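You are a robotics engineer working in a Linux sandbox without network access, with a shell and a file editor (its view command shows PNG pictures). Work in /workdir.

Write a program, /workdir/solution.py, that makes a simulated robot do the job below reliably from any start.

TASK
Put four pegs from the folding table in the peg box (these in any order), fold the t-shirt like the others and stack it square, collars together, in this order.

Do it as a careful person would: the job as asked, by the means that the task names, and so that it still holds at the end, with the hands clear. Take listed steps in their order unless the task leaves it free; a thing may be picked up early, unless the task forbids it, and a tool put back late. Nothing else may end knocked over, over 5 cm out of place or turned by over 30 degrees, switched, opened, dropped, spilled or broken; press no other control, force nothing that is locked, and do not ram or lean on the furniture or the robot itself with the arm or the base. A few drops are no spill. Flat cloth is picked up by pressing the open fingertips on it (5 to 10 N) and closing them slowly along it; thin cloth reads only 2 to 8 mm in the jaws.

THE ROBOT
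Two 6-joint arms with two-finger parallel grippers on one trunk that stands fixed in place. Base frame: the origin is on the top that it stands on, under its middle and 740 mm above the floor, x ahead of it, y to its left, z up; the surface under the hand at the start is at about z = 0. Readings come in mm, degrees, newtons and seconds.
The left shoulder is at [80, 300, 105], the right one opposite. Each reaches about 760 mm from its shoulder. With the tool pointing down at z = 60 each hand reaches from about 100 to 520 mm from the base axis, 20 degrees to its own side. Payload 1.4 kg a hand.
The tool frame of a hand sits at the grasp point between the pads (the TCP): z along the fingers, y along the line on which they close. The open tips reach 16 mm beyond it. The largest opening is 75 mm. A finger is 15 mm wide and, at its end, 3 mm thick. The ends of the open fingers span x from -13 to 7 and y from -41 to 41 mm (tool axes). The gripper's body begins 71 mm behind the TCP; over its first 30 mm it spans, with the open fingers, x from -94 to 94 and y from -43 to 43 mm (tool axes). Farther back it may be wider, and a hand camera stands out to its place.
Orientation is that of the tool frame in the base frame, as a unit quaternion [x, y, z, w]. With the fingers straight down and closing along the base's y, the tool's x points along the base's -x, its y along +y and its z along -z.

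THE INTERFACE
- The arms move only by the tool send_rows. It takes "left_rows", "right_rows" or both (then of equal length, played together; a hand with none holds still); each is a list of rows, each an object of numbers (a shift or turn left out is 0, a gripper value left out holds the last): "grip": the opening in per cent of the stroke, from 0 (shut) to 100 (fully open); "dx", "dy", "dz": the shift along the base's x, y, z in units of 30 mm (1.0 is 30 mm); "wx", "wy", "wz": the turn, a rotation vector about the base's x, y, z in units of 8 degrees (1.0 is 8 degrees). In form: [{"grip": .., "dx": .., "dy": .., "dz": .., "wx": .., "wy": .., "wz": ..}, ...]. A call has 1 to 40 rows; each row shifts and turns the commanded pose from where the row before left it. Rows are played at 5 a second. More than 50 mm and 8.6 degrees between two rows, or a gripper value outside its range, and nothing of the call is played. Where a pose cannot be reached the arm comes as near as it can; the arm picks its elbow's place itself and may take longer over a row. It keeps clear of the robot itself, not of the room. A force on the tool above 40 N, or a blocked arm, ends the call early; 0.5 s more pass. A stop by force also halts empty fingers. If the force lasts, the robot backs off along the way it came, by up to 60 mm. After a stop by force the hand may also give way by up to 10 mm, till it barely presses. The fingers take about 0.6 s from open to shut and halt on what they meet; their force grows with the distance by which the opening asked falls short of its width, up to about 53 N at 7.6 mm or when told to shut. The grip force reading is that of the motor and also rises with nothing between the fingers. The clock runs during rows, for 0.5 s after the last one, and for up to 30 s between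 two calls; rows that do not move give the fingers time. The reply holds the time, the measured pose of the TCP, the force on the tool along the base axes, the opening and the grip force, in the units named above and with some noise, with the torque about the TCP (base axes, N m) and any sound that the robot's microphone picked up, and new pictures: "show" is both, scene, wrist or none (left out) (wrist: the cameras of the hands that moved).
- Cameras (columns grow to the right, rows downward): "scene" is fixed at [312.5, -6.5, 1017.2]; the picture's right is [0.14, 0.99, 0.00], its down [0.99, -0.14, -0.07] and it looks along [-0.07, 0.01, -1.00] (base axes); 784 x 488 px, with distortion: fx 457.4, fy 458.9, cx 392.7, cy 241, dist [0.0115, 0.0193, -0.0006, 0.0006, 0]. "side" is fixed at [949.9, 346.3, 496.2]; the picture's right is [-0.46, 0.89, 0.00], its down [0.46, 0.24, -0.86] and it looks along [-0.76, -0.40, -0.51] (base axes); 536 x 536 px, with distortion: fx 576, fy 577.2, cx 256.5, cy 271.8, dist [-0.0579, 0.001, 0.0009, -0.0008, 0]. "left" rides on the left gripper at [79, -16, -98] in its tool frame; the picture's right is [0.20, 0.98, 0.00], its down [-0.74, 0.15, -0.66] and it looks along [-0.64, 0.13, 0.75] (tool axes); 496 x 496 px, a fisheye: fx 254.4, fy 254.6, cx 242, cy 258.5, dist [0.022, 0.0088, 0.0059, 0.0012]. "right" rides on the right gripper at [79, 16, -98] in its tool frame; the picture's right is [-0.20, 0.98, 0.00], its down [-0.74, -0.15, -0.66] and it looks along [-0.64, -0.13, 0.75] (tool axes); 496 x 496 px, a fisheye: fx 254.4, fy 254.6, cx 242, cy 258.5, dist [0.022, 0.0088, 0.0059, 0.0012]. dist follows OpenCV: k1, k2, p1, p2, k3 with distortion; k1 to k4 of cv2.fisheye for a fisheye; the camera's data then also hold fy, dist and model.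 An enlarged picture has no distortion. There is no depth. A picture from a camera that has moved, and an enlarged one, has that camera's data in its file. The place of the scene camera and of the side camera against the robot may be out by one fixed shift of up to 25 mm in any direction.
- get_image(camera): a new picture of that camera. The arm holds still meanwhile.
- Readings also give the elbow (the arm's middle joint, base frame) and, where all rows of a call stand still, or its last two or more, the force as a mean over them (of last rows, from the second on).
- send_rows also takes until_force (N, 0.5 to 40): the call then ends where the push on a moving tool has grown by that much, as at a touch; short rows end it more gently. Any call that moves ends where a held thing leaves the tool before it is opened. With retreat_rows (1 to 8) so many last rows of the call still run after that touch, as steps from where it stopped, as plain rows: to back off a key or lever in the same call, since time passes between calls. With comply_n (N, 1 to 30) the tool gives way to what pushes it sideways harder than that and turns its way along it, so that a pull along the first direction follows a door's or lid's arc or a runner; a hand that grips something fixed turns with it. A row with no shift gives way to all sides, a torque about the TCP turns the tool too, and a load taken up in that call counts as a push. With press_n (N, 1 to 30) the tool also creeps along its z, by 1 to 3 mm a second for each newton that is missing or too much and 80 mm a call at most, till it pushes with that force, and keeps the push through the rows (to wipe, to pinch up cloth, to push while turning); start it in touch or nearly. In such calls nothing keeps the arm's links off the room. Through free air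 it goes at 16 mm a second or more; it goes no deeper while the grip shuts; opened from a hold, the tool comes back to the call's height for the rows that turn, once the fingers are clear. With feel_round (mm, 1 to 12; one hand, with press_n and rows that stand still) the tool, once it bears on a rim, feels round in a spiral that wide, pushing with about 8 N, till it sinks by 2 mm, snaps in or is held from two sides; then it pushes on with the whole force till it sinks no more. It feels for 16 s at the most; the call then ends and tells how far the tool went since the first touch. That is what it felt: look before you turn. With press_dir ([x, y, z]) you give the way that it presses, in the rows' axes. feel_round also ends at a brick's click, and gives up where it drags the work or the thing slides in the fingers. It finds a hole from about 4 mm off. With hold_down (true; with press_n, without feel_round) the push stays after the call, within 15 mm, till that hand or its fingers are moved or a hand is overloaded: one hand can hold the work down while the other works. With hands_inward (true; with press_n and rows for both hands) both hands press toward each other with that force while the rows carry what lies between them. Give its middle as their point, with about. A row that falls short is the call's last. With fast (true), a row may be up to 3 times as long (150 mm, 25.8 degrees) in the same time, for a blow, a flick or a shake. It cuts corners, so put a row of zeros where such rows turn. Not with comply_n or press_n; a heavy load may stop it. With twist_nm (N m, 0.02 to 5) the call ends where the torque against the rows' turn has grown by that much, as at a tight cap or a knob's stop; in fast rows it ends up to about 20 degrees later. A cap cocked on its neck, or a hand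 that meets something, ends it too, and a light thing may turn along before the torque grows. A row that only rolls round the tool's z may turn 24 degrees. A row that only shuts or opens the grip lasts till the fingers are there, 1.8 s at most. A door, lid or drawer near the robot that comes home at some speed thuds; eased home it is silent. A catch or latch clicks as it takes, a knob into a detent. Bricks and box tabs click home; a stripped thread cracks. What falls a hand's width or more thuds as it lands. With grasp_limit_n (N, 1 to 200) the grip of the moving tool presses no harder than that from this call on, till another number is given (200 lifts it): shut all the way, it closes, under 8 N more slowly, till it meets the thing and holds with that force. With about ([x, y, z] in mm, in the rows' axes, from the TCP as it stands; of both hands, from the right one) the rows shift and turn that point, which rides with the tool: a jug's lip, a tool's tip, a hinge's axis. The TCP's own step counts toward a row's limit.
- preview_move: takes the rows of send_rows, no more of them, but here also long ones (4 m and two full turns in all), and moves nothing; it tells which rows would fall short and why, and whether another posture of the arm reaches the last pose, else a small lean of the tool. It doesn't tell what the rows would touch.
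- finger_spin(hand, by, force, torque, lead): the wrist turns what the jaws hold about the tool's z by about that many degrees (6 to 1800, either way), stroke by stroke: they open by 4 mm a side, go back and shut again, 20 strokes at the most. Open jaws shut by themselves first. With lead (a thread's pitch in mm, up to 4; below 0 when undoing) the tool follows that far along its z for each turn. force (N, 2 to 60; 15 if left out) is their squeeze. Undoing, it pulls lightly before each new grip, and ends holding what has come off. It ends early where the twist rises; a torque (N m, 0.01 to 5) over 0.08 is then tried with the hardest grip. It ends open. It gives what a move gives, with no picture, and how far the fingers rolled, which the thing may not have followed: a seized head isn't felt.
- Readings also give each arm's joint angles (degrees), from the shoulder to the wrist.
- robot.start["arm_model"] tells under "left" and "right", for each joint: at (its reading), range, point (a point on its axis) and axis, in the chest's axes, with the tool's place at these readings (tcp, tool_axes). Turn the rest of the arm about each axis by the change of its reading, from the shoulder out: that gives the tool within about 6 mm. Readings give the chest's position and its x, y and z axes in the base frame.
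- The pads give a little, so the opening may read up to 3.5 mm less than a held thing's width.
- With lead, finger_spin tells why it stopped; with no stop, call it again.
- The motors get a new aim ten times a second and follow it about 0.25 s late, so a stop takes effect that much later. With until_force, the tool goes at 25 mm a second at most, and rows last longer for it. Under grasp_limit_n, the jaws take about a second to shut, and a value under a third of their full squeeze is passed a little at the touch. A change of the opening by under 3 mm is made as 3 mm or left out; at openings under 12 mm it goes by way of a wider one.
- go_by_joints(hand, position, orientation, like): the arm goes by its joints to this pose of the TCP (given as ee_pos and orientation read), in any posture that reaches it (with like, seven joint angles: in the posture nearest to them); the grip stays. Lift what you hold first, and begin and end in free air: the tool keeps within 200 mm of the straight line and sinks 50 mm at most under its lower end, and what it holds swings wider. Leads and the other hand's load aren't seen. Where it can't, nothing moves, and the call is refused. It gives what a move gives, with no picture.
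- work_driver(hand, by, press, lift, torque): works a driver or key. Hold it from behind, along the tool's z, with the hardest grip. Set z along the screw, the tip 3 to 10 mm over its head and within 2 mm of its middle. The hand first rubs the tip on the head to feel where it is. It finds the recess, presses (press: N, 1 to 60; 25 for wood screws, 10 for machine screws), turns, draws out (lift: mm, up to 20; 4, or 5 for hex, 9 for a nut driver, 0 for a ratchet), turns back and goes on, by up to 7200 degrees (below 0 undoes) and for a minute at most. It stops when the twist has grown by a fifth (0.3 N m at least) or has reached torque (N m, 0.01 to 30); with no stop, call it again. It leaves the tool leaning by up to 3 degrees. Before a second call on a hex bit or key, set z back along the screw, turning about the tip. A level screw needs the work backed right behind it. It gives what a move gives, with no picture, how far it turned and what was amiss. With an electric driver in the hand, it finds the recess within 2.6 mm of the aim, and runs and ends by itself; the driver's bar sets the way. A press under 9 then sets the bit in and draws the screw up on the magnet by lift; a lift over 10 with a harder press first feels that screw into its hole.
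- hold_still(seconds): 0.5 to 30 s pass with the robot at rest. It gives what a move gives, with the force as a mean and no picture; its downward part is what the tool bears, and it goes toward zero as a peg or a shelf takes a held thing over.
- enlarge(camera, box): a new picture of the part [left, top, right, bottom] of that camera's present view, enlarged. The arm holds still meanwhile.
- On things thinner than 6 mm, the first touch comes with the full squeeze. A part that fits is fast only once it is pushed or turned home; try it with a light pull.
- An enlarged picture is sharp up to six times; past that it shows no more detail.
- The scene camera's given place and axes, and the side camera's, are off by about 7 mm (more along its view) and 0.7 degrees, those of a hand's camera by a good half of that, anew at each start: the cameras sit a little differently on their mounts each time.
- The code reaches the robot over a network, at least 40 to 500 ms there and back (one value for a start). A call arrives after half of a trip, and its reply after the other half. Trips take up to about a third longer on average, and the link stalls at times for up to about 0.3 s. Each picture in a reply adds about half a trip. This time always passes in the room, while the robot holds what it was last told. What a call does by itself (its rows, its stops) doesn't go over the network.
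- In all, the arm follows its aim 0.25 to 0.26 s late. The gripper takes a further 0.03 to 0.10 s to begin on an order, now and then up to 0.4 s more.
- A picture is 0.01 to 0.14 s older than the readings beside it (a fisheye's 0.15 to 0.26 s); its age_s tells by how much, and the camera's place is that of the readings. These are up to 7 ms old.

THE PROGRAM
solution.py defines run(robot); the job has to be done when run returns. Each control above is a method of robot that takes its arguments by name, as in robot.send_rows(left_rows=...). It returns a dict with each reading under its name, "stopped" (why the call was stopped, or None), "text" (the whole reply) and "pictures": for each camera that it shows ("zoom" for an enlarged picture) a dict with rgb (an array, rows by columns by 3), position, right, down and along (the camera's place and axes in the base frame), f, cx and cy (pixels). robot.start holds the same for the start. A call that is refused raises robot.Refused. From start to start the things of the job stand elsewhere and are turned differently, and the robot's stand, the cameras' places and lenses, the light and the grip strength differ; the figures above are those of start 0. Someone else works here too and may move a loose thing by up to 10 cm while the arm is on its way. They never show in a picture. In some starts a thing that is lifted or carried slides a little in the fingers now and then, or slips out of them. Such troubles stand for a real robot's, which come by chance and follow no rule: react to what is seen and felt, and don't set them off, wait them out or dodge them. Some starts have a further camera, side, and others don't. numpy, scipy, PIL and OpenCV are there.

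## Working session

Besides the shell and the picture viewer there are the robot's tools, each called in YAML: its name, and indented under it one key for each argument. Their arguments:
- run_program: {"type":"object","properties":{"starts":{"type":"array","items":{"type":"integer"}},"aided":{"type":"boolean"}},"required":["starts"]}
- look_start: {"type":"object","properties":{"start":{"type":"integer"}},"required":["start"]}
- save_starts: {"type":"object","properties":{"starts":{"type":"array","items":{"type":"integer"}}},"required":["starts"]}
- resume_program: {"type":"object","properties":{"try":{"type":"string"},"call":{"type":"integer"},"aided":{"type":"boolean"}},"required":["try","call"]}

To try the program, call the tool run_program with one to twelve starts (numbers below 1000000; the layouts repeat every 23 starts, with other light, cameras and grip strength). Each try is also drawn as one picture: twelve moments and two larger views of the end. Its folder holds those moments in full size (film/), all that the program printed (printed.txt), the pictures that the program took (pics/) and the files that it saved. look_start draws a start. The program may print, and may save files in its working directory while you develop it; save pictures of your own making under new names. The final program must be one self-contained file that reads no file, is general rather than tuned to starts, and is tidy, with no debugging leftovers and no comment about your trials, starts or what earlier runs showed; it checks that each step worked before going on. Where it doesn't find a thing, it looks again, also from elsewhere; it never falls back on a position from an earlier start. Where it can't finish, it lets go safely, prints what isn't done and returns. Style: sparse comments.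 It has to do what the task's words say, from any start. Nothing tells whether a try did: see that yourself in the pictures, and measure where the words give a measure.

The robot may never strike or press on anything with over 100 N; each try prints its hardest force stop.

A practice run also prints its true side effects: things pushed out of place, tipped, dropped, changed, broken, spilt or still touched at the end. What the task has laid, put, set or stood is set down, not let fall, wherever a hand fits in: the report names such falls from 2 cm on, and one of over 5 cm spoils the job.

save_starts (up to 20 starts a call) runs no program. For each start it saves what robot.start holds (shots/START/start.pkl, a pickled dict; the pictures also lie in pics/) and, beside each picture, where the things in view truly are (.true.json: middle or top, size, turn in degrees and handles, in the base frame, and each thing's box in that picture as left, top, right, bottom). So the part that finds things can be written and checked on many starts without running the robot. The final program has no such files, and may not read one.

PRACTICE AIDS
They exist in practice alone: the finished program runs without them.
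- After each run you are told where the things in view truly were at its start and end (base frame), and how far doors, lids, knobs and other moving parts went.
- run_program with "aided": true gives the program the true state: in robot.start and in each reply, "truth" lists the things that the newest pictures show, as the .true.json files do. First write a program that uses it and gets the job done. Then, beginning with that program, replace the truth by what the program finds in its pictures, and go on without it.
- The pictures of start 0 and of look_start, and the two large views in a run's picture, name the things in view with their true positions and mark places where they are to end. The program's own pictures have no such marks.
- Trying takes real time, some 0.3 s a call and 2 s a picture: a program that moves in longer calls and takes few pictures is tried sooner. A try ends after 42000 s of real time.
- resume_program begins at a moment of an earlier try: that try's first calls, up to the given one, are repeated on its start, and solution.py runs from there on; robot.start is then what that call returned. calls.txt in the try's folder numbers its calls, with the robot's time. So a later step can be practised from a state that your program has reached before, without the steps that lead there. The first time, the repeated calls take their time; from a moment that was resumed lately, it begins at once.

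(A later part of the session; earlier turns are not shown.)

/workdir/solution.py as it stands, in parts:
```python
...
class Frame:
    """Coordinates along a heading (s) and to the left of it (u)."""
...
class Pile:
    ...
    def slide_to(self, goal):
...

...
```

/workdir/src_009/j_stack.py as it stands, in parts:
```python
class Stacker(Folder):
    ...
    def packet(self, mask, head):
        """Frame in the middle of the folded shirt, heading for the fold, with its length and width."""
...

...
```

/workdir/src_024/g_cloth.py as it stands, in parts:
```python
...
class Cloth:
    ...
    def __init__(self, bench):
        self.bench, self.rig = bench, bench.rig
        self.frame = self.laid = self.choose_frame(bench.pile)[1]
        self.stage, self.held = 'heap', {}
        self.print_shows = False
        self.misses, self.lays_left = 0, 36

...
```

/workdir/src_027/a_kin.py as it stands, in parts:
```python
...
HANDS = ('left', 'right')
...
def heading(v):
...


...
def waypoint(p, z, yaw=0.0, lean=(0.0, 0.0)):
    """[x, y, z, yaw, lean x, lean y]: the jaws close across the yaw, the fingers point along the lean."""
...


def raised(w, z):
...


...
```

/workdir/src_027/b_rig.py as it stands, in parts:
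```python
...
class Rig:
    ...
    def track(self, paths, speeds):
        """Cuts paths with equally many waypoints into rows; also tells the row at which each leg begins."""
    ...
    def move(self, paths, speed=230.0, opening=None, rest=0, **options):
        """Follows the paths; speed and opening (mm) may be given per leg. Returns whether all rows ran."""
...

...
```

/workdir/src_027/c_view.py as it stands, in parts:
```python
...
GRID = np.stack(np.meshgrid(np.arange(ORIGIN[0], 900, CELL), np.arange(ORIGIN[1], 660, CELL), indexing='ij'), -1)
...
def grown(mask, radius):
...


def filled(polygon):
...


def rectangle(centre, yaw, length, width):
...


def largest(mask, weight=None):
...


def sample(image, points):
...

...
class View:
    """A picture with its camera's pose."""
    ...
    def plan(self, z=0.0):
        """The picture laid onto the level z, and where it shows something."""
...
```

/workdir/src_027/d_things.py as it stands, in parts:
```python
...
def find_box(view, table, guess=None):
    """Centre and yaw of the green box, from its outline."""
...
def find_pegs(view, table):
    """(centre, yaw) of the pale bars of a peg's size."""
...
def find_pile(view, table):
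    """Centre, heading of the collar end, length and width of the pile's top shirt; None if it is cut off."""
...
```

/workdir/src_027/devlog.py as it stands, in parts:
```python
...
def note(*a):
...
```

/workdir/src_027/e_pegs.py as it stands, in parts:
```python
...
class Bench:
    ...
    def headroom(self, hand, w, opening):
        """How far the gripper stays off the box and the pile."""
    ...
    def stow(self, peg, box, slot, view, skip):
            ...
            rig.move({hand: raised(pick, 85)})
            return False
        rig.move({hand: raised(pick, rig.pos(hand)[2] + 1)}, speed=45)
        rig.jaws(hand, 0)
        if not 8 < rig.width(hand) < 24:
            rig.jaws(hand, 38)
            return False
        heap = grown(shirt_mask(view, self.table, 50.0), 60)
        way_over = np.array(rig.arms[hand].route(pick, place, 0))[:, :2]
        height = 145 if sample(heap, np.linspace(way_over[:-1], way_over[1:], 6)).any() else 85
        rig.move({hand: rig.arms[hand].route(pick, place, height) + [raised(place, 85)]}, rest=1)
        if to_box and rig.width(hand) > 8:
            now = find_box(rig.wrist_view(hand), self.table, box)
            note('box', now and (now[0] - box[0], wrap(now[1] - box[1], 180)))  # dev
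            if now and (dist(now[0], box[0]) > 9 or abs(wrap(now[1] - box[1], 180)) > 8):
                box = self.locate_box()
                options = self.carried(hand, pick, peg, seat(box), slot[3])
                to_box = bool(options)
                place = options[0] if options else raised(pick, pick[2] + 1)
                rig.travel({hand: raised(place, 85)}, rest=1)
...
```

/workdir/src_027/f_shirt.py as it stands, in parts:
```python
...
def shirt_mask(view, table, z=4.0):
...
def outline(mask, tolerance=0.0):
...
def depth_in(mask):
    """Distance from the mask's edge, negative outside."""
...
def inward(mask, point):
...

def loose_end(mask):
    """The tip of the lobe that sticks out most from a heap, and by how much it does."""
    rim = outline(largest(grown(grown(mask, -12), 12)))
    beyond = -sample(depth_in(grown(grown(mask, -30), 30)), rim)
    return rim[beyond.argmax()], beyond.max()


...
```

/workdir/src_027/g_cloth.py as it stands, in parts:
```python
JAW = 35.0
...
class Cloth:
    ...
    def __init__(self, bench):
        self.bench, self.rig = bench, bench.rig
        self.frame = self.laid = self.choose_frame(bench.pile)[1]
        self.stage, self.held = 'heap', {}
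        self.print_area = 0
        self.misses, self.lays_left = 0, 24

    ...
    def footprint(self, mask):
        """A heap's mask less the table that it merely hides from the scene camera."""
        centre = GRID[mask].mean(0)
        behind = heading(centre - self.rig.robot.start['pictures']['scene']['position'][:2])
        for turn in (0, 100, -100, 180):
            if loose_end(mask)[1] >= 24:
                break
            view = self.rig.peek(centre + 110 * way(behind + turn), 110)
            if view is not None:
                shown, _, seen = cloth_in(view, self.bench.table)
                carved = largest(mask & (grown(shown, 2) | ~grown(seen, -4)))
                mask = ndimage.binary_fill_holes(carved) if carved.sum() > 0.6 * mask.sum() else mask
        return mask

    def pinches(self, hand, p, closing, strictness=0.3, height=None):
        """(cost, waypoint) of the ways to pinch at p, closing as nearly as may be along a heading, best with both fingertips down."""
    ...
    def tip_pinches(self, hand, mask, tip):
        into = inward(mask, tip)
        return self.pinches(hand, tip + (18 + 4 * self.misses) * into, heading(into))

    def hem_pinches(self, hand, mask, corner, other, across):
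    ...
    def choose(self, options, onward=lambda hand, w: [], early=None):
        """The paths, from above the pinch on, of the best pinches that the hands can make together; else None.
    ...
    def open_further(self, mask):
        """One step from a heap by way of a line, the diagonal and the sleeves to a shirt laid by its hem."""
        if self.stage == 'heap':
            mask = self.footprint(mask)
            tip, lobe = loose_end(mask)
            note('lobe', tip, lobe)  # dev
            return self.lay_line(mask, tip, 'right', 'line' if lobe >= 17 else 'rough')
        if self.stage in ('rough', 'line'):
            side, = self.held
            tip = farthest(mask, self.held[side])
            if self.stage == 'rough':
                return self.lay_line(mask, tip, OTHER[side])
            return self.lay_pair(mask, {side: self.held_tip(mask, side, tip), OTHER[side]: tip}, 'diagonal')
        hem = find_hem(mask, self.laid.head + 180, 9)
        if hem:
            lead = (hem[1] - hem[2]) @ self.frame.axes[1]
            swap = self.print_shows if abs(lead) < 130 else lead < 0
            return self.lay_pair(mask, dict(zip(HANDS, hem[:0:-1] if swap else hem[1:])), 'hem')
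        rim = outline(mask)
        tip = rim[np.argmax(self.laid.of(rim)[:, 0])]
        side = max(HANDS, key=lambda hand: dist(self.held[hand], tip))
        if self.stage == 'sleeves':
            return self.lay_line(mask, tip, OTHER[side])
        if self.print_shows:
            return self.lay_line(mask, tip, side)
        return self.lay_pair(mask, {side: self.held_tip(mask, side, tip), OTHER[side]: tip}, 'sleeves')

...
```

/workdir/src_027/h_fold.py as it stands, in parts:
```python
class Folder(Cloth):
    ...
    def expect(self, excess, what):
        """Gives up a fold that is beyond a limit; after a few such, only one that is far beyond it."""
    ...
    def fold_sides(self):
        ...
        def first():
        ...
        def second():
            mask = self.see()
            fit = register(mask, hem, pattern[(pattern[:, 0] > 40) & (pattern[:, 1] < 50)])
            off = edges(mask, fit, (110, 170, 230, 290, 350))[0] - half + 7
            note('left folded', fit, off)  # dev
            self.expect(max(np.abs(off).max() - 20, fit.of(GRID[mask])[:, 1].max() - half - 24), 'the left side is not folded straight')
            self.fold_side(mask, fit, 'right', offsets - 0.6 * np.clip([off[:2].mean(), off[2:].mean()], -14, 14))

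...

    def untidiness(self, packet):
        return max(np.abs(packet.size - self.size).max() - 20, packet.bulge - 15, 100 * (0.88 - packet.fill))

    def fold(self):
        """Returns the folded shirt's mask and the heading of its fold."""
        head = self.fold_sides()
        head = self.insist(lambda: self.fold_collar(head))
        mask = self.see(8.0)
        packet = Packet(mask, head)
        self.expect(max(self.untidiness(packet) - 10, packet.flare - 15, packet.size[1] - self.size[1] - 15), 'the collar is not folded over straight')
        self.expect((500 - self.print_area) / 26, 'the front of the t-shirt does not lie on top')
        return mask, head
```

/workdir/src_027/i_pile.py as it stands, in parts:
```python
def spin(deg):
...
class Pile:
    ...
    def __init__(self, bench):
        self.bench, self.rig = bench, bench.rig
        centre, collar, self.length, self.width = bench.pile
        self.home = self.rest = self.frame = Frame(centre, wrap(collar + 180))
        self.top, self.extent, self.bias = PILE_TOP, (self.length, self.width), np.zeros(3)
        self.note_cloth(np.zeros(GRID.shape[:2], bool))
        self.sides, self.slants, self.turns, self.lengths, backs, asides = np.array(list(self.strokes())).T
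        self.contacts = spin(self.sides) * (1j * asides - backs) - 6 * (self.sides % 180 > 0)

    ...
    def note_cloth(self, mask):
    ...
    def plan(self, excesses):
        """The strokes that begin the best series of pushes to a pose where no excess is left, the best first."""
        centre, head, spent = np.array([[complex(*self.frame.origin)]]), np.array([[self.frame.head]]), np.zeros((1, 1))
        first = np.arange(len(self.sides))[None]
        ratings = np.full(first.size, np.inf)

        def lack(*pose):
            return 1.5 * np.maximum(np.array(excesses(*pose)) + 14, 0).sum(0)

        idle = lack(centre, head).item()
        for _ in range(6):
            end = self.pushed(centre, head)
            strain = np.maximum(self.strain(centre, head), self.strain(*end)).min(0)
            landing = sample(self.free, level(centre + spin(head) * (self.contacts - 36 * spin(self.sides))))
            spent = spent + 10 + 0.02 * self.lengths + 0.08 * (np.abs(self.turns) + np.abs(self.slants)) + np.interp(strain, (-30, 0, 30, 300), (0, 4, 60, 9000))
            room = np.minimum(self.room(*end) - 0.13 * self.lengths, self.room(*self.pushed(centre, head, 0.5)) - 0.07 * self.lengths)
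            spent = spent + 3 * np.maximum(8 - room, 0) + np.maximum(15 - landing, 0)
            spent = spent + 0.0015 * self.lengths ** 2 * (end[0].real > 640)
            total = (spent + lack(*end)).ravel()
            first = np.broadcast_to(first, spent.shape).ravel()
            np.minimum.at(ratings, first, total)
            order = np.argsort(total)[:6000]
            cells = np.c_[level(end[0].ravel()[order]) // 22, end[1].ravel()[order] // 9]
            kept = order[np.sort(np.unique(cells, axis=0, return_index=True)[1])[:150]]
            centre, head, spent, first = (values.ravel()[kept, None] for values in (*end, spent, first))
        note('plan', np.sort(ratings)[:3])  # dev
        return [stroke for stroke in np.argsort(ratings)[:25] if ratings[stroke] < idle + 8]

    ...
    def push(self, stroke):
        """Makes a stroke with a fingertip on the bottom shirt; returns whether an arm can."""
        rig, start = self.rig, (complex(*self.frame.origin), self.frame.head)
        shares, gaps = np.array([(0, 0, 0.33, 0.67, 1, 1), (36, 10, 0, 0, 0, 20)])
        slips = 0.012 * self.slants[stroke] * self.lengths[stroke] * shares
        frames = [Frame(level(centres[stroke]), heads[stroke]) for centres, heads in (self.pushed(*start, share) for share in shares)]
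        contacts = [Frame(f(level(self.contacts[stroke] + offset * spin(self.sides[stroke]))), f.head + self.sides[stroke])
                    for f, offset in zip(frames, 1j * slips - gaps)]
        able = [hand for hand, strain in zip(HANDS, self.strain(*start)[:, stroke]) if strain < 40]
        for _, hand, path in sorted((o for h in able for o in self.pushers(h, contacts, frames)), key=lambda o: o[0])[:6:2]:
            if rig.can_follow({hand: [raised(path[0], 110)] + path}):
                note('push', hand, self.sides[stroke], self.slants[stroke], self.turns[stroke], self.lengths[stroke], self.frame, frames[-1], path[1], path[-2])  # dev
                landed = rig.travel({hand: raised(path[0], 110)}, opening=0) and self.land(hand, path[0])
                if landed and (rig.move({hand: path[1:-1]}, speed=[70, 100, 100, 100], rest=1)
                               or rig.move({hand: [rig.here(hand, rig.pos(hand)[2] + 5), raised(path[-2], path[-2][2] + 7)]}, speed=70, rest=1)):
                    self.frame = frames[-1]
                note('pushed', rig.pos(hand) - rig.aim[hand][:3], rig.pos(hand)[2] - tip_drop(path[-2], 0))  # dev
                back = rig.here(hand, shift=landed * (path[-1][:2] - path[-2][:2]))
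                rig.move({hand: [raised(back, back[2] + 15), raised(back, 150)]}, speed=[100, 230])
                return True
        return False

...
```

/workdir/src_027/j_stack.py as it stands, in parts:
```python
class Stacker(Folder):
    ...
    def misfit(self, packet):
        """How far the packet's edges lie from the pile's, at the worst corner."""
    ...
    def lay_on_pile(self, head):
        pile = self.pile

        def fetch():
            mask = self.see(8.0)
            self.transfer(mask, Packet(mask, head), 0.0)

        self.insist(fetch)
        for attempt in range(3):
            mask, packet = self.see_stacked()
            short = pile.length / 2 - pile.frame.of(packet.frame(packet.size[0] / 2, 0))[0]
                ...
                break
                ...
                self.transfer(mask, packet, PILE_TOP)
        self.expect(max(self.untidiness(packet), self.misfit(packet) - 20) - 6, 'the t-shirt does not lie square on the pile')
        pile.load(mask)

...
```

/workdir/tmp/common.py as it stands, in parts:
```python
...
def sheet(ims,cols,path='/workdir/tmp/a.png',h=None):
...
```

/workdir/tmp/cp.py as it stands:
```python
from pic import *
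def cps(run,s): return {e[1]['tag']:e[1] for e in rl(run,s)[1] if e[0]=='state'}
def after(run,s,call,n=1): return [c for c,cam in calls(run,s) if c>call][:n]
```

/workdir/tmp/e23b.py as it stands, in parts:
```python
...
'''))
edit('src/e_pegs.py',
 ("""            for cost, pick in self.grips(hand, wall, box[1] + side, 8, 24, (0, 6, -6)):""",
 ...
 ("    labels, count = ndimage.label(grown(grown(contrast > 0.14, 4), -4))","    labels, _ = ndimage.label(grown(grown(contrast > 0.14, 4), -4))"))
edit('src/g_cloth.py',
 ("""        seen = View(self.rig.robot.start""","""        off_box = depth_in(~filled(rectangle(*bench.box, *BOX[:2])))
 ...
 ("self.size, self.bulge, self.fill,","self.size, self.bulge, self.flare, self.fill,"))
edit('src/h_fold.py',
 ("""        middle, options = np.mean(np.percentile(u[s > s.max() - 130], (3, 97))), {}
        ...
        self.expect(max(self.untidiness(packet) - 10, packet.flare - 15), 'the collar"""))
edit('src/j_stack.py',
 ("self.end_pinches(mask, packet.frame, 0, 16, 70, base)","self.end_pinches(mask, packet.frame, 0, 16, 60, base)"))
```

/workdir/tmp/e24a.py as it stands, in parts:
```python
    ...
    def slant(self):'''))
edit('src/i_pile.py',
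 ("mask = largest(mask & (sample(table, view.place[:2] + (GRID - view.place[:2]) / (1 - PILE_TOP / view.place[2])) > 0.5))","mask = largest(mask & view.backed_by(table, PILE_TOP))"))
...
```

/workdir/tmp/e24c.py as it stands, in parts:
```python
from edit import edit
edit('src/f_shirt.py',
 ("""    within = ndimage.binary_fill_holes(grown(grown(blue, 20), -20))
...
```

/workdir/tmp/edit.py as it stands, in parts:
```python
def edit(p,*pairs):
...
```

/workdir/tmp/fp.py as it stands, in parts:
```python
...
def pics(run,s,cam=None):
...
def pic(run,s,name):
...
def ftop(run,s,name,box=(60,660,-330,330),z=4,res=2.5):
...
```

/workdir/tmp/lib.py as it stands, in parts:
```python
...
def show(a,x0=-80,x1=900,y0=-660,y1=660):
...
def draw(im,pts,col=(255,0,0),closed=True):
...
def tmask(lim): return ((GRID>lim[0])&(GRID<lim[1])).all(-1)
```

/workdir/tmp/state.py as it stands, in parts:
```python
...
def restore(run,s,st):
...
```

```bash
cd /workdir; cat tmp/lib.py | head -30; cat tmp/edit.py; cat > tmp/v28e.py <<'E'
from state import *
from fp import *
import lib
lib.note=lambda *a:None
s=208
print(pics('027',s)[18:48])
c=restore('026',210,[e[1] for e in rl('026',210)[1] if e[0]=='state'][0])
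for h in HANDS: c.rig.arms[h].errors=c.rig.arms[h].errors*0
table=tmask(np.array([[-60,-450],[640,650.]]))
z=pics('027',s,('zoom',))
ims=[ftop('027',s,n,(130,690,-100,600),4,1.15) for n in [n for n in pics('027',s) if 126<=int(n[:3])<=160][:8]]
sheet(ims,4)
E
python3 tmp/v28e.py; sed -n 120,160p runs/027_start208/calls.txt
```

```text
import sys,glob; sys.path.insert(0,'/workdir/tmp')
from common import *
import time
for f in sorted(glob.glob('/workdir/src/[a-j]_*.py')): exec(compile(open(f).read(),f,'exec'))
def show(a,x0=-80,x1=900,y0=-660,y1=660):
    a=np.asarray(a)
    if a.dtype==bool: a=a*255.
    if a.ndim==2: a=np.dstack([a]*3)
    i0,j0=cell_of((x0,y0)).astype(int); i1,j1=cell_of((x1,y1)).astype(int)
    return np.ascontiguousarray(np.clip(a[i0:i1,j0:j1],0,255).astype(np.uint8)[::-1,::-1])
def draw(im,pts,col=(255,0,0),closed=True):
    cv2.polylines(im,[np.round(cell_of(pts)[:,::-1]*16).astype(np.int32)],closed,col,1,cv2.LINE_8,4)
def dot(im,p,col=(255,0,0),r=3): cv2.circle(im,tuple(np.round(cell_of(p)[::-1]).astype(int).tolist()),r,col,-1)
def tmask(lim): return ((GRID>lim[0])&(GRID<lim[1])).all(-1)
def edit(p,*pairs):
    p='/workdir/'+p; s=open(p).read()
    for a,b in pairs:
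        if isinstance(a,tuple): a=s[s.index(a[0]):s.index(a[1],s.index(a[0])+1) if a[1] else None]
        assert s.count(a)==1,(p,s.count(a),a)
        s=s.replace(a,b)
    open(p,'w').write(s)
['042_left', '044_scene', '047_right', '055_right', '062_scene', '065_right', '073_right', '080_scene', '083_right', '090_right', '097_scene', '100_right', '107_right', '115_scene', '116_scene', '119_right', '127_right', '130_scene', '132_left', '135_zoom', '136_scene', '138_left', '140_left', '143_left', '145_left', '155_zoom', '167_zoom', '179_zoom', '180_scene', '182_left']
120 275.0 s send_rows
121 275.1 s get_image
122 277.9 s preview_move
123 280.8 s send_rows
124 282.4 s send_rows
125 284.0 s send_rows
126 288.3 s send_rows
127 293.0 s send_rows
128 294.6 s send_rows
129 298.7 s send_rows
130 298.8 s enlarge
131 303.8 s preview_move
132 306.7 s send_rows
133 308.3 s send_rows
134 310.4 s send_rows
135 312.8 s send_rows
136 313.9 s send_rows
137 317.9 s send_rows
138 319.8 s send_rows
139 322.6 s send_rows
140 322.8 s enlarge
141 326.9 s preview_move
142 330.4 s send_rows
143 332.3 s send_rows
144 333.9 s send_rows
145 337.0 s send_rows
146 337.9 s send_rows
147 338.9 s send_rows
148 343.0 s send_rows
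149 344.9 s send_rows
150 347.8 s send_rows
151 347.9 s enlarge
152 348.4 s get_image
153 353.3 s send_rows
154 353.4 s get_image
155 359.1 s preview_move
156 362.4 s send_rows
157 364.2 s send_rows
158 365.8 s send_rows
159 368.6 s send_rows
160 369.4 s send_rows
```

View /workdir/tmp/a.png

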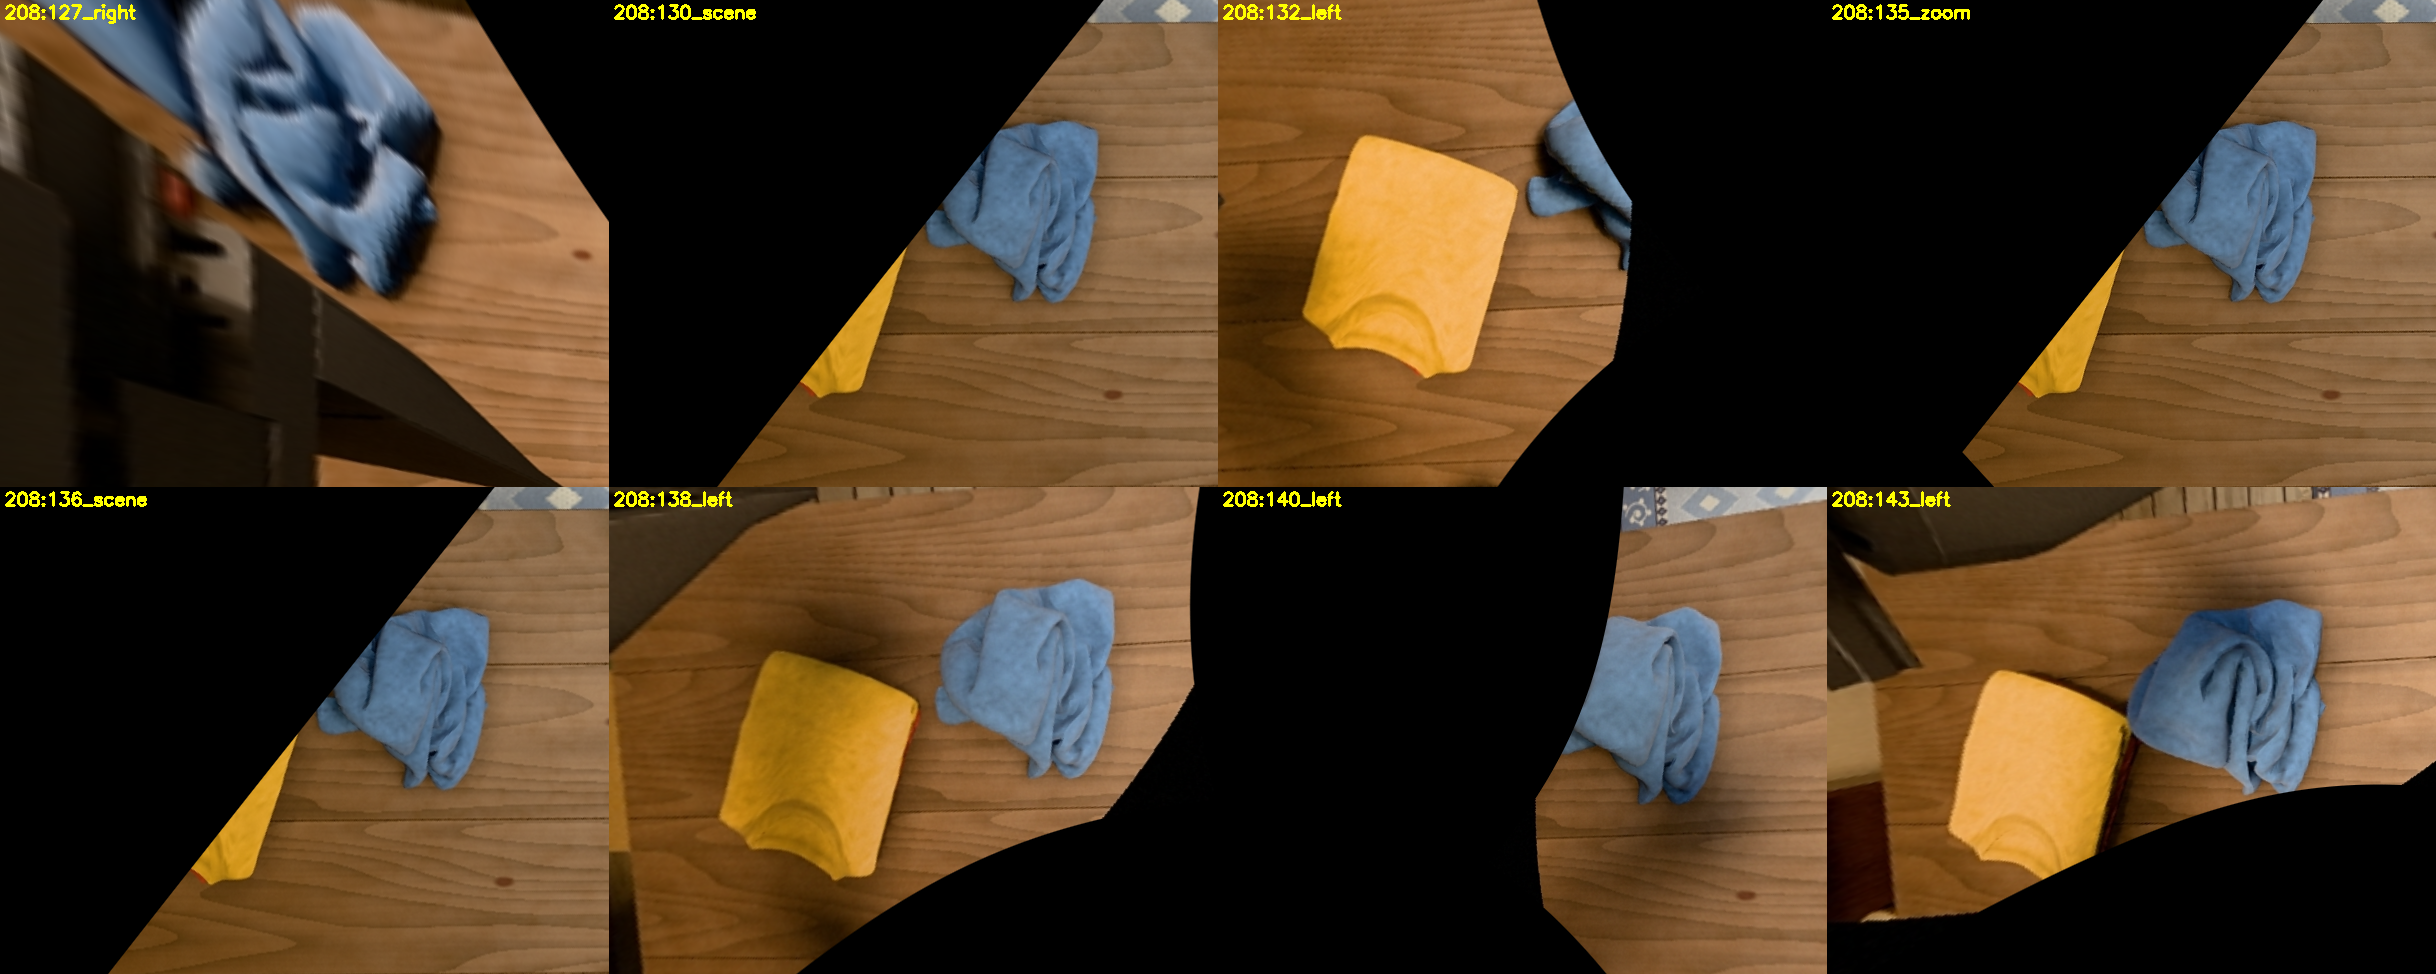

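```bash
cd /workdir/tmp; cat > e28.py <<'E'
from edit import edit
edit('src/f_shirt.py',
 ('''def loose_end(mask):
    """The tip of the lobe that sticks out most from a heap, and by how much it does."""
    rim = outline(largest(grown(grown(mask, -12), 12)))
    beyond = -sample(depth_in(grown(grown(mask, -30), 30)), rim)
    return rim[beyond.argmax()], beyond.max()
''','''def loose_end(mask, pile):
    """The tip of the lobe that sticks out most from a heap and leaves a hand room beside the pile, and by how much it sticks out."""
    rim = outline(largest(grown(grown(mask, -12), 12)))
    beyond = -sample(depth_in(grown(grown(mask, -30), 30)), rim)
    best = np.argmax(beyond - np.clip(45 + sample(depth_in(filled(rectangle(*pile))), rim), 0, 45))
    return rim[best], beyond[best]
'''))
edit('src/g_cloth.py',
 ("self.misses, self.lays_left = 0, 24","self.misses, self.lays_left = 0, 36"),
 ("if loose_end(mask)[1] >= 24:","if loose_end(mask, self.bench.pile)[1] >= 24:"),
 ("tip, lobe = loose_end(mask)","tip, lobe = loose_end(mask, self.bench.pile)"),
 ('''        return self.pinches(hand, tip + (18 + 4 * self.misses) * into, heading(into))
''','''        return [(cost + 4 * max(0, 22 - self.bench.headroom(hand, w, JAW)), w)
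                for cost, w in self.pinches(hand, tip + (18 + 4 * self.misses) * into, heading(into))]
'''))
edit('src/h_fold.py',
 ("self.expect(max(np.abs(off).max() - 20,","self.expect(max(np.abs(off + 2).max() - 22,"),
 ('''    def untidiness(self, packet):
        return max(np.abs(packet.size - self.size).max() - 20,''','''    def untidiness(self, packet, stretch=0):
        """By how much a packet, which has yet to stretch so much on its way to the pile, is out of size or shape."""
        return max(np.abs(packet.size + (stretch, 0) - self.size).max() - 20,'''),
 ("max(self.untidiness(packet) - 10,","max(self.untidiness(packet, 14) - 10,"))
edit('src/j_stack.py',
 ("self.expect(max(self.untidiness(packet), self.misfit(packet) - 20) - 6,","self.expect(max(self.untidiness(packet), self.misfit(packet) - 20, packet.flare - 17) - 6,"))
edit('src/i_pile.py',
 ("        self.note_cloth(np.zeros(GRID.shape[:2], bool))\n","        self.note_cloth(np.zeros(GRID.shape[:2], bool))\n        self.run_ups = dict.fromkeys((0, 90, 180, 270), 36)\n"),
 ("        ratings = np.full(first.size, np.inf)\n","        ratings, run_ups = np.full(first.size, np.inf), np.array([self.run_ups[side] for side in self.sides])\n"),
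 ("(self.contacts - 36 * spin(self.sides))","(self.contacts - run_ups * spin(self.sides))"),
 ("np.array([(0, 0, 0.33, 0.67, 1, 1), (36, 10, 0, 0, 0, 20)])","np.array([(0, 0, 0.33, 0.67, 1, 1), (self.run_ups[self.sides[stroke]], 10, 0, 0, 0, 20)])"),
 ("                note('pushed',","                self.run_ups[self.sides[stroke]] += 20 * (not landed)\n                note('pushed',"))
E
python3 e28.py; cd ..; grep -n "loose_end" src/*.py; grep -n "def match_grain" -B2 -A3 src/c_view.py; cat > tmp/v28f.py <<'E'
from state import *
from fp import *
import lib
lib.note=lambda *a:None
s=208
c=restore('026',210,[e[1] for e in rl('026',210)[1] if e[0]=='state'][0])
for h in HANDS: c.rig.arms[h].errors=c.rig.arms[h].errors*0
table=tmask(np.array([[-60,-450],[660,650.]])); c.bench.table=table; c.bench.limits=np.array([[-60,-450],[660,650.]])
v=View(pic('027',s,'138_left')); m=shirt_mask(v,table,4.0)
c.bench.pile=find_pile(v,table); print(c.bench.pile)
for pile in (((0,-900),0,10,10),c.bench.pile):
    tip,lobe=loose_end(m,(np.array(pile[0],float),*pile[1:])); print('tip',tip,lobe)
    into=inward(m,tip)
    for h in HANDS:
        t=time.time()
        for name,opts in (('old',c.pinches(h,tip+18*into,heading(into))),('new',c.tip_pinches(h,m,tip))):
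            p=c.choose({h:opts})
            print(' ',h,name,min((o[0] for o in opts),default=None),p and (np.round(p[h][1]),round(c.bench.headroom(h,p[h][1],JAW),1)),round(time.time()-t,2))
E
python3 tmp/v28f.py
```

```text
src/exp9.py:21:        m=c.see(); tip,_=loose_end(m); centre=GRID[m].mean(0)
src/f_shirt.py:68:def loose_end(mask, pile):
src/g_cloth.py:107:            if loose_end(mask, self.bench.pile)[1] >= 24:
src/g_cloth.py:328:            tip, lobe = loose_end(mask, self.bench.pile)
191-
192-
193:def match_grain(view, reference, known):
194-    return fine_match(view, reference, known, rough_match(view, reference, known))
195-
196-
(array([374.36118377, 346.05181141]), 165.26835001793842, np.float64(221.1030386027134), np.float64(177.68777941879614))
tip [430. 220.] 14.5938
  left old 3.2334083497008375 (array([440., 205.,  16.,  15.,   0.,   0.]), np.float64(13.2)) 0.58
  left new 13.949957340461058 (array([ 439.,  204.,   17., -125.,    3.,    5.]), np.float64(23.7)) 0.71
  right old None None 0.13
  right new None None 0.13
tip [358.  68.] 11.0
  left old 3.045440362537581 (array([375.,  73.,  16., -75.,   0.,   0.]), np.float64(99.6)) 0.59
  left new 3.045440362537581 (array([375.,  73.,  16., -75.,   0.,   0.]), np.float64(99.6)) 0.71
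  right old 10.820820798660137 (array([375.,  73.,  16., -55.,   0.,   0.]), np.float64(98.9)) 0.43
  right new 10.820820798660137 (array([375.,  73.,  16., -55.,   0.,   0.]), np.float64(98.9)) 0.55
```

```bash
cd /workdir/tmp; cat > e28b.py <<'E'
from edit import edit
edit('src/e_pegs.py',
 ('''        way_over = np.array(rig.arms[hand].route(pick, place, 0))[:, :2]
        height = 145 if sample(heap, np.linspace(way_over[:-1], way_over[1:], 6)).any() else 85
        rig.move({hand: rig.arms[hand].route(pick, place, height) + [raised(place, 85)]}, rest=1)
''','''        route = np.array(rig.arms[hand].route(pick, place, 85))
        crossing = sample(heap, np.linspace(route[:-1, :2], route[1:, :2], 6)).any(0)
        route[np.r_[crossing, False] | np.r_[False, crossing], 2] = 145
        rig.move({hand: [*route, raised(place, 85)]}, rest=1)
'''))
edit('src/i_pile.py',
 ("                self.run_ups[self.sides[stroke]] += 20 * (not landed)\n","                if not landed:\n                    self.run_ups[self.sides[stroke]] = min(gaps[0] + 20, 76)\n"))
E
python3 e28b.py; cd ..; grep -n "^def sample" -A8 src/*.py; ./build.sh final && python3 tmp/names.py; diff <(cat src_027/[a-j]_*.py) <(cat src/[a-j]_*.py); cat > tmp/v28g.py <<'E'
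from state import *
from fp import *
import lib
lib.note=lambda *a:None
c=restore('026',210,[e[1] for e in rl('026',210)[1] if e[0]=='state'][0])
table=tmask(np.array([[-60,-450],[660,650.]]))
view=View(pic('027',223,'081_scene'))
heap = grown(shirt_mask(view, table, 50.0), 60)
box=find_box(view,table); print(box)
pick=waypoint((593,81),18,-30); place=waypoint(box[0],40,-50)
for hand in HANDS:
    route = np.array(c.rig.arms[hand].route(pick, place, 85))
    crossing = sample(heap, np.linspace(route[:-1, :2], route[1:, :2], 6)).any(0)
    route[np.r_[crossing, False] | np.r_[False, crossing], 2] = 145
    print(crossing, np.round(route), route.dtype)
    print(len(c.rig.track({hand: [*route, raised(place, 85)]},230)[0][hand]))
E
python3 tmp/v28g.py
```

```text
src/c_view.py:41:def sample(image, points):
src/c_view.py-42-    return ndimage.map_coordinates(image.astype(np.float32), np.moveaxis(cell_of(points), -1, 0), order=1)
src/c_view.py-43-
src/c_view.py-44-
src/c_view.py-45-def on_table(place, rays):
src/c_view.py-46-    return place[:2] - rays[:, :2] * place[2] / rays[:, 2:]
src/c_view.py-47-
src/c_view.py-48-
src/c_view.py-49-class View:
2281 solution.py
undefined []
unused ['run']
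unused attrs []
1122,1124c1122,1125
<         way_over = np.array(rig.arms[hand].route(pick, place, 0))[:, :2]
<         height = 145 if sample(heap, np.linspace(way_over[:-1], way_over[1:], 6)).any() else 85
<         rig.move({hand: rig.arms[hand].route(pick, place, height) + [raised(place, 85)]}, rest=1)
---
>         route = np.array(rig.arms[hand].route(pick, place, 85))
>         crossing = sample(heap, np.linspace(route[:-1, :2], route[1:, :2], 6)).any(0)
>         route[np.r_[crossing, False] | np.r_[False, crossing], 2] = 145
>         rig.move({hand: [*route, raised(place, 85)]}, rest=1)
1307,1308c1308,1309
< def loose_end(mask):
<     """The tip of the lobe that sticks out most from a heap, and by how much it does."""
---
> def loose_end(mask, pile):
>     """The tip of the lobe that sticks out most from a heap and leaves a hand room beside the pile, and by how much it sticks out."""
1311c1312,1313
<     return rim[beyond.argmax()], beyond.max()
---
>     best = np.argmax(beyond - np.clip(45 + sample(depth_in(filled(rectangle(*pile))), rim), 0, 45))
>     return rim[best], beyond[best]
1415c1417
<         self.misses, self.lays_left = 0, 24
---
>         self.misses, self.lays_left = 0, 36
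1490c1492
<             if loose_end(mask)[1] >= 24:
---
>             if loose_end(mask, self.bench.pile)[1] >= 24:
1508c1510,1511
<         return self.pinches(hand, tip + (18 + 4 * self.misses) * into, heading(into))
---
>         return [(cost + 4 * max(0, 22 - self.bench.headroom(hand, w, JAW)), w)
>                 for cost, w in self.pinches(hand, tip + (18 + 4 * self.misses) * into, heading(into))]
1710c1713
<             tip, lobe = loose_end(mask)
---
>             tip, lobe = loose_end(mask, self.bench.pile)
1857c1860
<             self.expect(max(np.abs(off).max() - 20, fit.of(GRID[mask])[:, 1].max() - half - 24), 'the left side is not folded straight')
---
>             self.expect(max(np.abs(off + 2).max() - 22, fit.of(GRID[mask])[:, 1].max() - half - 24), 'the left side is not folded straight')
1888,1889c1891,1893
<     def untidiness(self, packet):
<         return max(np.abs(packet.size - self.size).max() - 20, packet.bulge - 15, 100 * (0.88 - packet.fill))
---
>     def untidiness(self, packet, stretch=0):
>         """By how much a packet, which has yet to stretch so much on its way to the pile, is out of size or shape."""
>         return max(np.abs(packet.size + (stretch, 0) - self.size).max() - 20, packet.bulge - 15, 100 * (0.88 - packet.fill))
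1897c1901
<         self.expect(max(self.untidiness(packet) - 10, packet.flare - 15, packet.size[1] - self.size[1] - 15), 'the collar is not folded over straight')
---
>         self.expect(max(self.untidiness(packet, 14) - 10, packet.flare - 15, packet.size[1] - self.size[1] - 15), 'the collar is not folded over straight')
1926a1931
>         self.run_ups = dict.fromkeys((0, 90, 180, 270), 36)
2032c2037
<         ratings = np.full(first.size, np.inf)
---
>         ratings, run_ups = np.full(first.size, np.inf), np.array([self.run_ups[side] for side in self.sides])
2041c2046
<             landing = sample(self.free, level(centre + spin(head) * (self.contacts - 36 * spin(self.sides))))
---
>             landing = sample(self.free, level(centre + spin(head) * (self.contacts - run_ups * spin(self.sides))))
2091c2096
<         shares, gaps = np.array([(0, 0, 0.33, 0.67, 1, 1), (36, 10, 0, 0, 0, 20)])
---
>         shares, gaps = np.array([(0, 0, 0.33, 0.67, 1, 1), (self.run_ups[self.sides[stroke]], 10, 0, 0, 0, 20)])
2103a2109,2110
>                 if not landed:
>                     self.run_ups[self.sides[stroke]] = min(gaps[0] + 20, 76)
2247c2254
<         self.expect(max(self.untidiness(packet), self.misfit(packet) - 20) - 6, 'the t-shirt does not lie square on the pile')
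---
>         self.expect(max(self.untidiness(packet), self.misfit(packet) - 20, packet.flare - 17) - 6, 'the t-shirt does not lie square on the pile')
(array([ 451.36071827, -195.92069967]), np.float64(32.650211113757834))
[False False False False] [[ 593.   81.   85.  -30.    0.    0.]
 [ 573.    8.   85.  -35.    0.    0.]
 [ 542.  -64.   85.  -40.    0.    0.]
 [ 502. -132.   85.  -45.    0.    0.]
 [ 451. -196.   85.  -50.    0.    0.]] float64
25
[False False False False] [[ 593.   81.   85.  -30.    0.    0.]
 [ 571.   -0.   85.  -35.    0.    0.]
 [ 540.  -74.   85.  -40.    0.    0.]
 [ 499. -140.   85.  -45.    0.    0.]
 [ 451. -196.   85.  -50.    0.    0.]] float64
18
```

```bash
cd /workdir/sim; cat t15.py | head -50; timeout 560 python3 -u t15.py 0 2>&1 | tail -25 | cut -c1-200
```

```text
from go import *
VERB[0]=1
import go; go.snap=lambda c:None
go.record=lambda *a:None
n=int(sys.argv[1]); r,rig,b=setup(n,1,heap='none'); t=time.time(); c=Stacker(b); P=c.pile; c.clear_space=lambda:None
go.flaws=lambda *a:np.zeros(3)
r.flat(c.frame(20,0),c.frame.head); c.stage='hem'; c.held={'left':c.frame(25,140),'right':c.frame(25,-140)}
def slide(ex):
    goal=Frame((480,35),0) if isinstance(ex,functools.partial) else P.home
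    r.pile=(goal.origin,goal.head+180,219.,181.); m=r.lim.mean(0); d=(r.lim[1]-r.lim[0])/2; r.c.set_obstacles([(*m,0,*d,0),(*r.pile[0],r.pile[1],110,91,42)]); P.frame=goal; P.locate(); r.rec=25; return -1
P.slide=slide
def stop(m): raise Failed("respread")
c.open_further=stop; c.lay_line=lambda *a:stop(0); c.patience=0
try: c.stack()
except (Failed,Spoilt) as e: print(repr(e))
print('real',round(time.time()-t)); sheet(FILM,7,'/workdir/tmp/b.png')
if r.film: film(r,side=True,cols=8)
open [0, 0, 0] [127, -10] -0.0
try 14.5 [2.8, 11.8]
turned {'left': [-4, 1, 0], 'right': [4, -1, 0]}
left folded [[127, -10], -0.0] [-5, -3, -3, -1, 2]
expect the left side is not folded straight -18.5
try 14.6 [2.7, 11.9]
turned {'right': [-4, -1, 0], 'left': [4, 1, 0]}
strip [[557, -7], 0.1] 397.9 [80, 82, 83, 83, 85] [-80, -81, -83, -83, -85]
expect the sides are not folded straight 2.1
try 54.9 [25.1, 21.5]
turned {'left': [0, 0, 0], 'right': [0, 0, 0]}
packet [[194, -5], -0.4] [231, 180] 3.0 7.2 0.9 [0, -1, 1]
expect the collar is not folded over straight -7.5
expect the front of the t-shirt does not lie on top -21.7
pile at [454, 347] 174.0 220.1 183.8 [[452, 347], -6.0]
packet [[194, -5], -0.4] [231, 180] 3.0 7.2 0.9 [0, -1, 1]
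pile at [481, 35] 179.8 220.1 183.9 [[480, 35], 0]
packet [[194, -5], -0.4] [231, 180] 3.0 7.2 0.9 [0, -1, 1]
try 34.3 [10.0, 24.3]
laid {'left': [0, 0, 0], 'right': [0, 0, 0]}
packet [[506, 33], -1.4] [217, 210] 6.1 17.7 0.9 [0, -7, 7]
showing None
on pile [[481, 35], -0.2] [25, -2] -1.2 6.7 27.9
expect the t-shirt does not lie square on the pile 1.9
real 83
```

```bash
cd /workdir; cat >> tmp/v28g.py <<'E'
m=shirt_mask(view, table, 50.0); print(m.sum(), GRID[m].mean(0), GRID[m].min(0), GRID[m].max(0), heap.sum(), GRID[heap].min(0), GRID[heap].max(0)); print(find_pegs(view,table))
im=np.clip(view.plan(50.0)[0],0,255).astype(np.uint8).copy(); print(im.max())
im[m]=im[m]//2+np.array([120,0,0],np.uint8); draw(im,route[:,:2],(0,255,0),False)
sheet([show(im)],1)
E
python3 tmp/v28g.py | tail -3
```

```text
6345 [442.43877069 168.6319937 ] [336.  90.] [544. 264.] 19306 [276.  30.] [604. 324.]
[(array([169.86433416,   2.61027625]), -159.89773302157727), (array([590.21421253,  81.2482919 ]), 109.16971473539148)]
255
```

View /workdir/tmp/a.png

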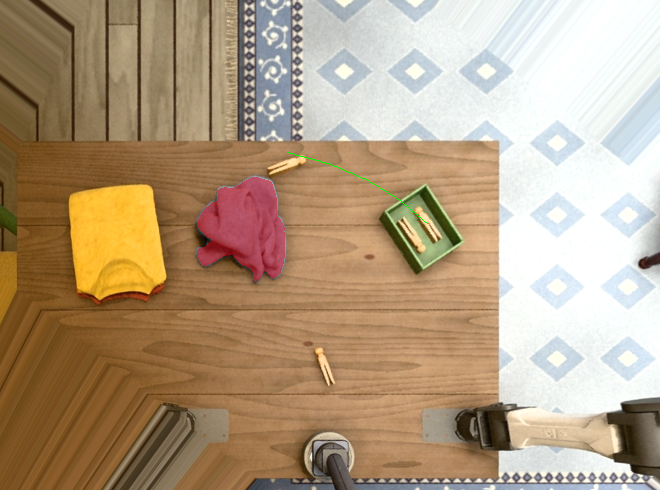

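```bash
cd /workdir; cat > tmp/v28h.py <<'E'
from state import *
import lib
lib.note=lambda *a:None
for s in (210,211):
    c=restore('026',s,[e[1] for e in rl('026',s)[1] if e[0]=='state'][0]); P=c.pile; rig=c.rig
    goal=Frame((480,0),0); log=[]
    rig.travel=lambda *a,**k:True; rig.move=lambda *a,**k:True; rig.pos=lambda h:rig.aim[h][:3]
    fails=[2]
    def land(hand,w):
        fails[0]-=1; log.append(np.round(w[:2])); return fails[0]<0
    P.land=land; P.locate=lambda before=None:None
    print(s,P.slide_to(goal),P.frame.origin,P.frame.head,P.run_ups,log)
    r=np.zeros((5,6)); k=np.array([True,False,False,False]); r[np.r_[k, False] | np.r_[False, k], 2] = 145; print(r[:,2])
E
python3 tmp/v28h.py; grep -n "#" solution.py | head; grep -c "note(" solution.py; head -20 solution.py
```

```text
210 -16.496332748762807 [480.4697712   -3.47203099] -0.13125075118250606 {0: np.float64(76.0), 90: 36, 180: 36, 270: 36} [array([216., 443.]), array([196., 448.]), array([177., 453.]), array([505., 463.]), array([475., 369.]), array([475., 224.])]
[145. 145.   0.   0.   0.]
211 3.0960251245585013 [481.91319496  23.01664749] -10.627378480954633 {0: np.float64(76.0), 90: 36, 180: 36, 270: 36} [array([693.,  30.]), array([699.,  49.]), array([705.,  67.]), array([ 686., -329.]), array([ 679., -178.]), array([632., 190.]), array([ 423., -155.])]
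[145. 145.   0.   0.   0.]
0
"""Puts the pegs in their box, then spreads, folds and stacks the t-shirt."""
import contextlib
import functools
import itertools
import math
import re

import cv2
import numpy as np
from scipy import ndimage, optimize
from scipy.spatial.transform import Rotation as Rot

HANDS = ('left', 'right')
SIDE = {'left': 1.0, 'right': -1.0}
OTHER = {'left': 'right', 'right': 'left'}
UP = np.array([0.0, 0.0, 1.0])
MISREADINGS = (ArithmeticError, LookupError, TypeError, ValueError, cv2.error)


class Failed(Exception):
```

```bash
cd /workdir; cp -r src src_028; cp solution.py old/final_028.py
```

```text
(no output)
```

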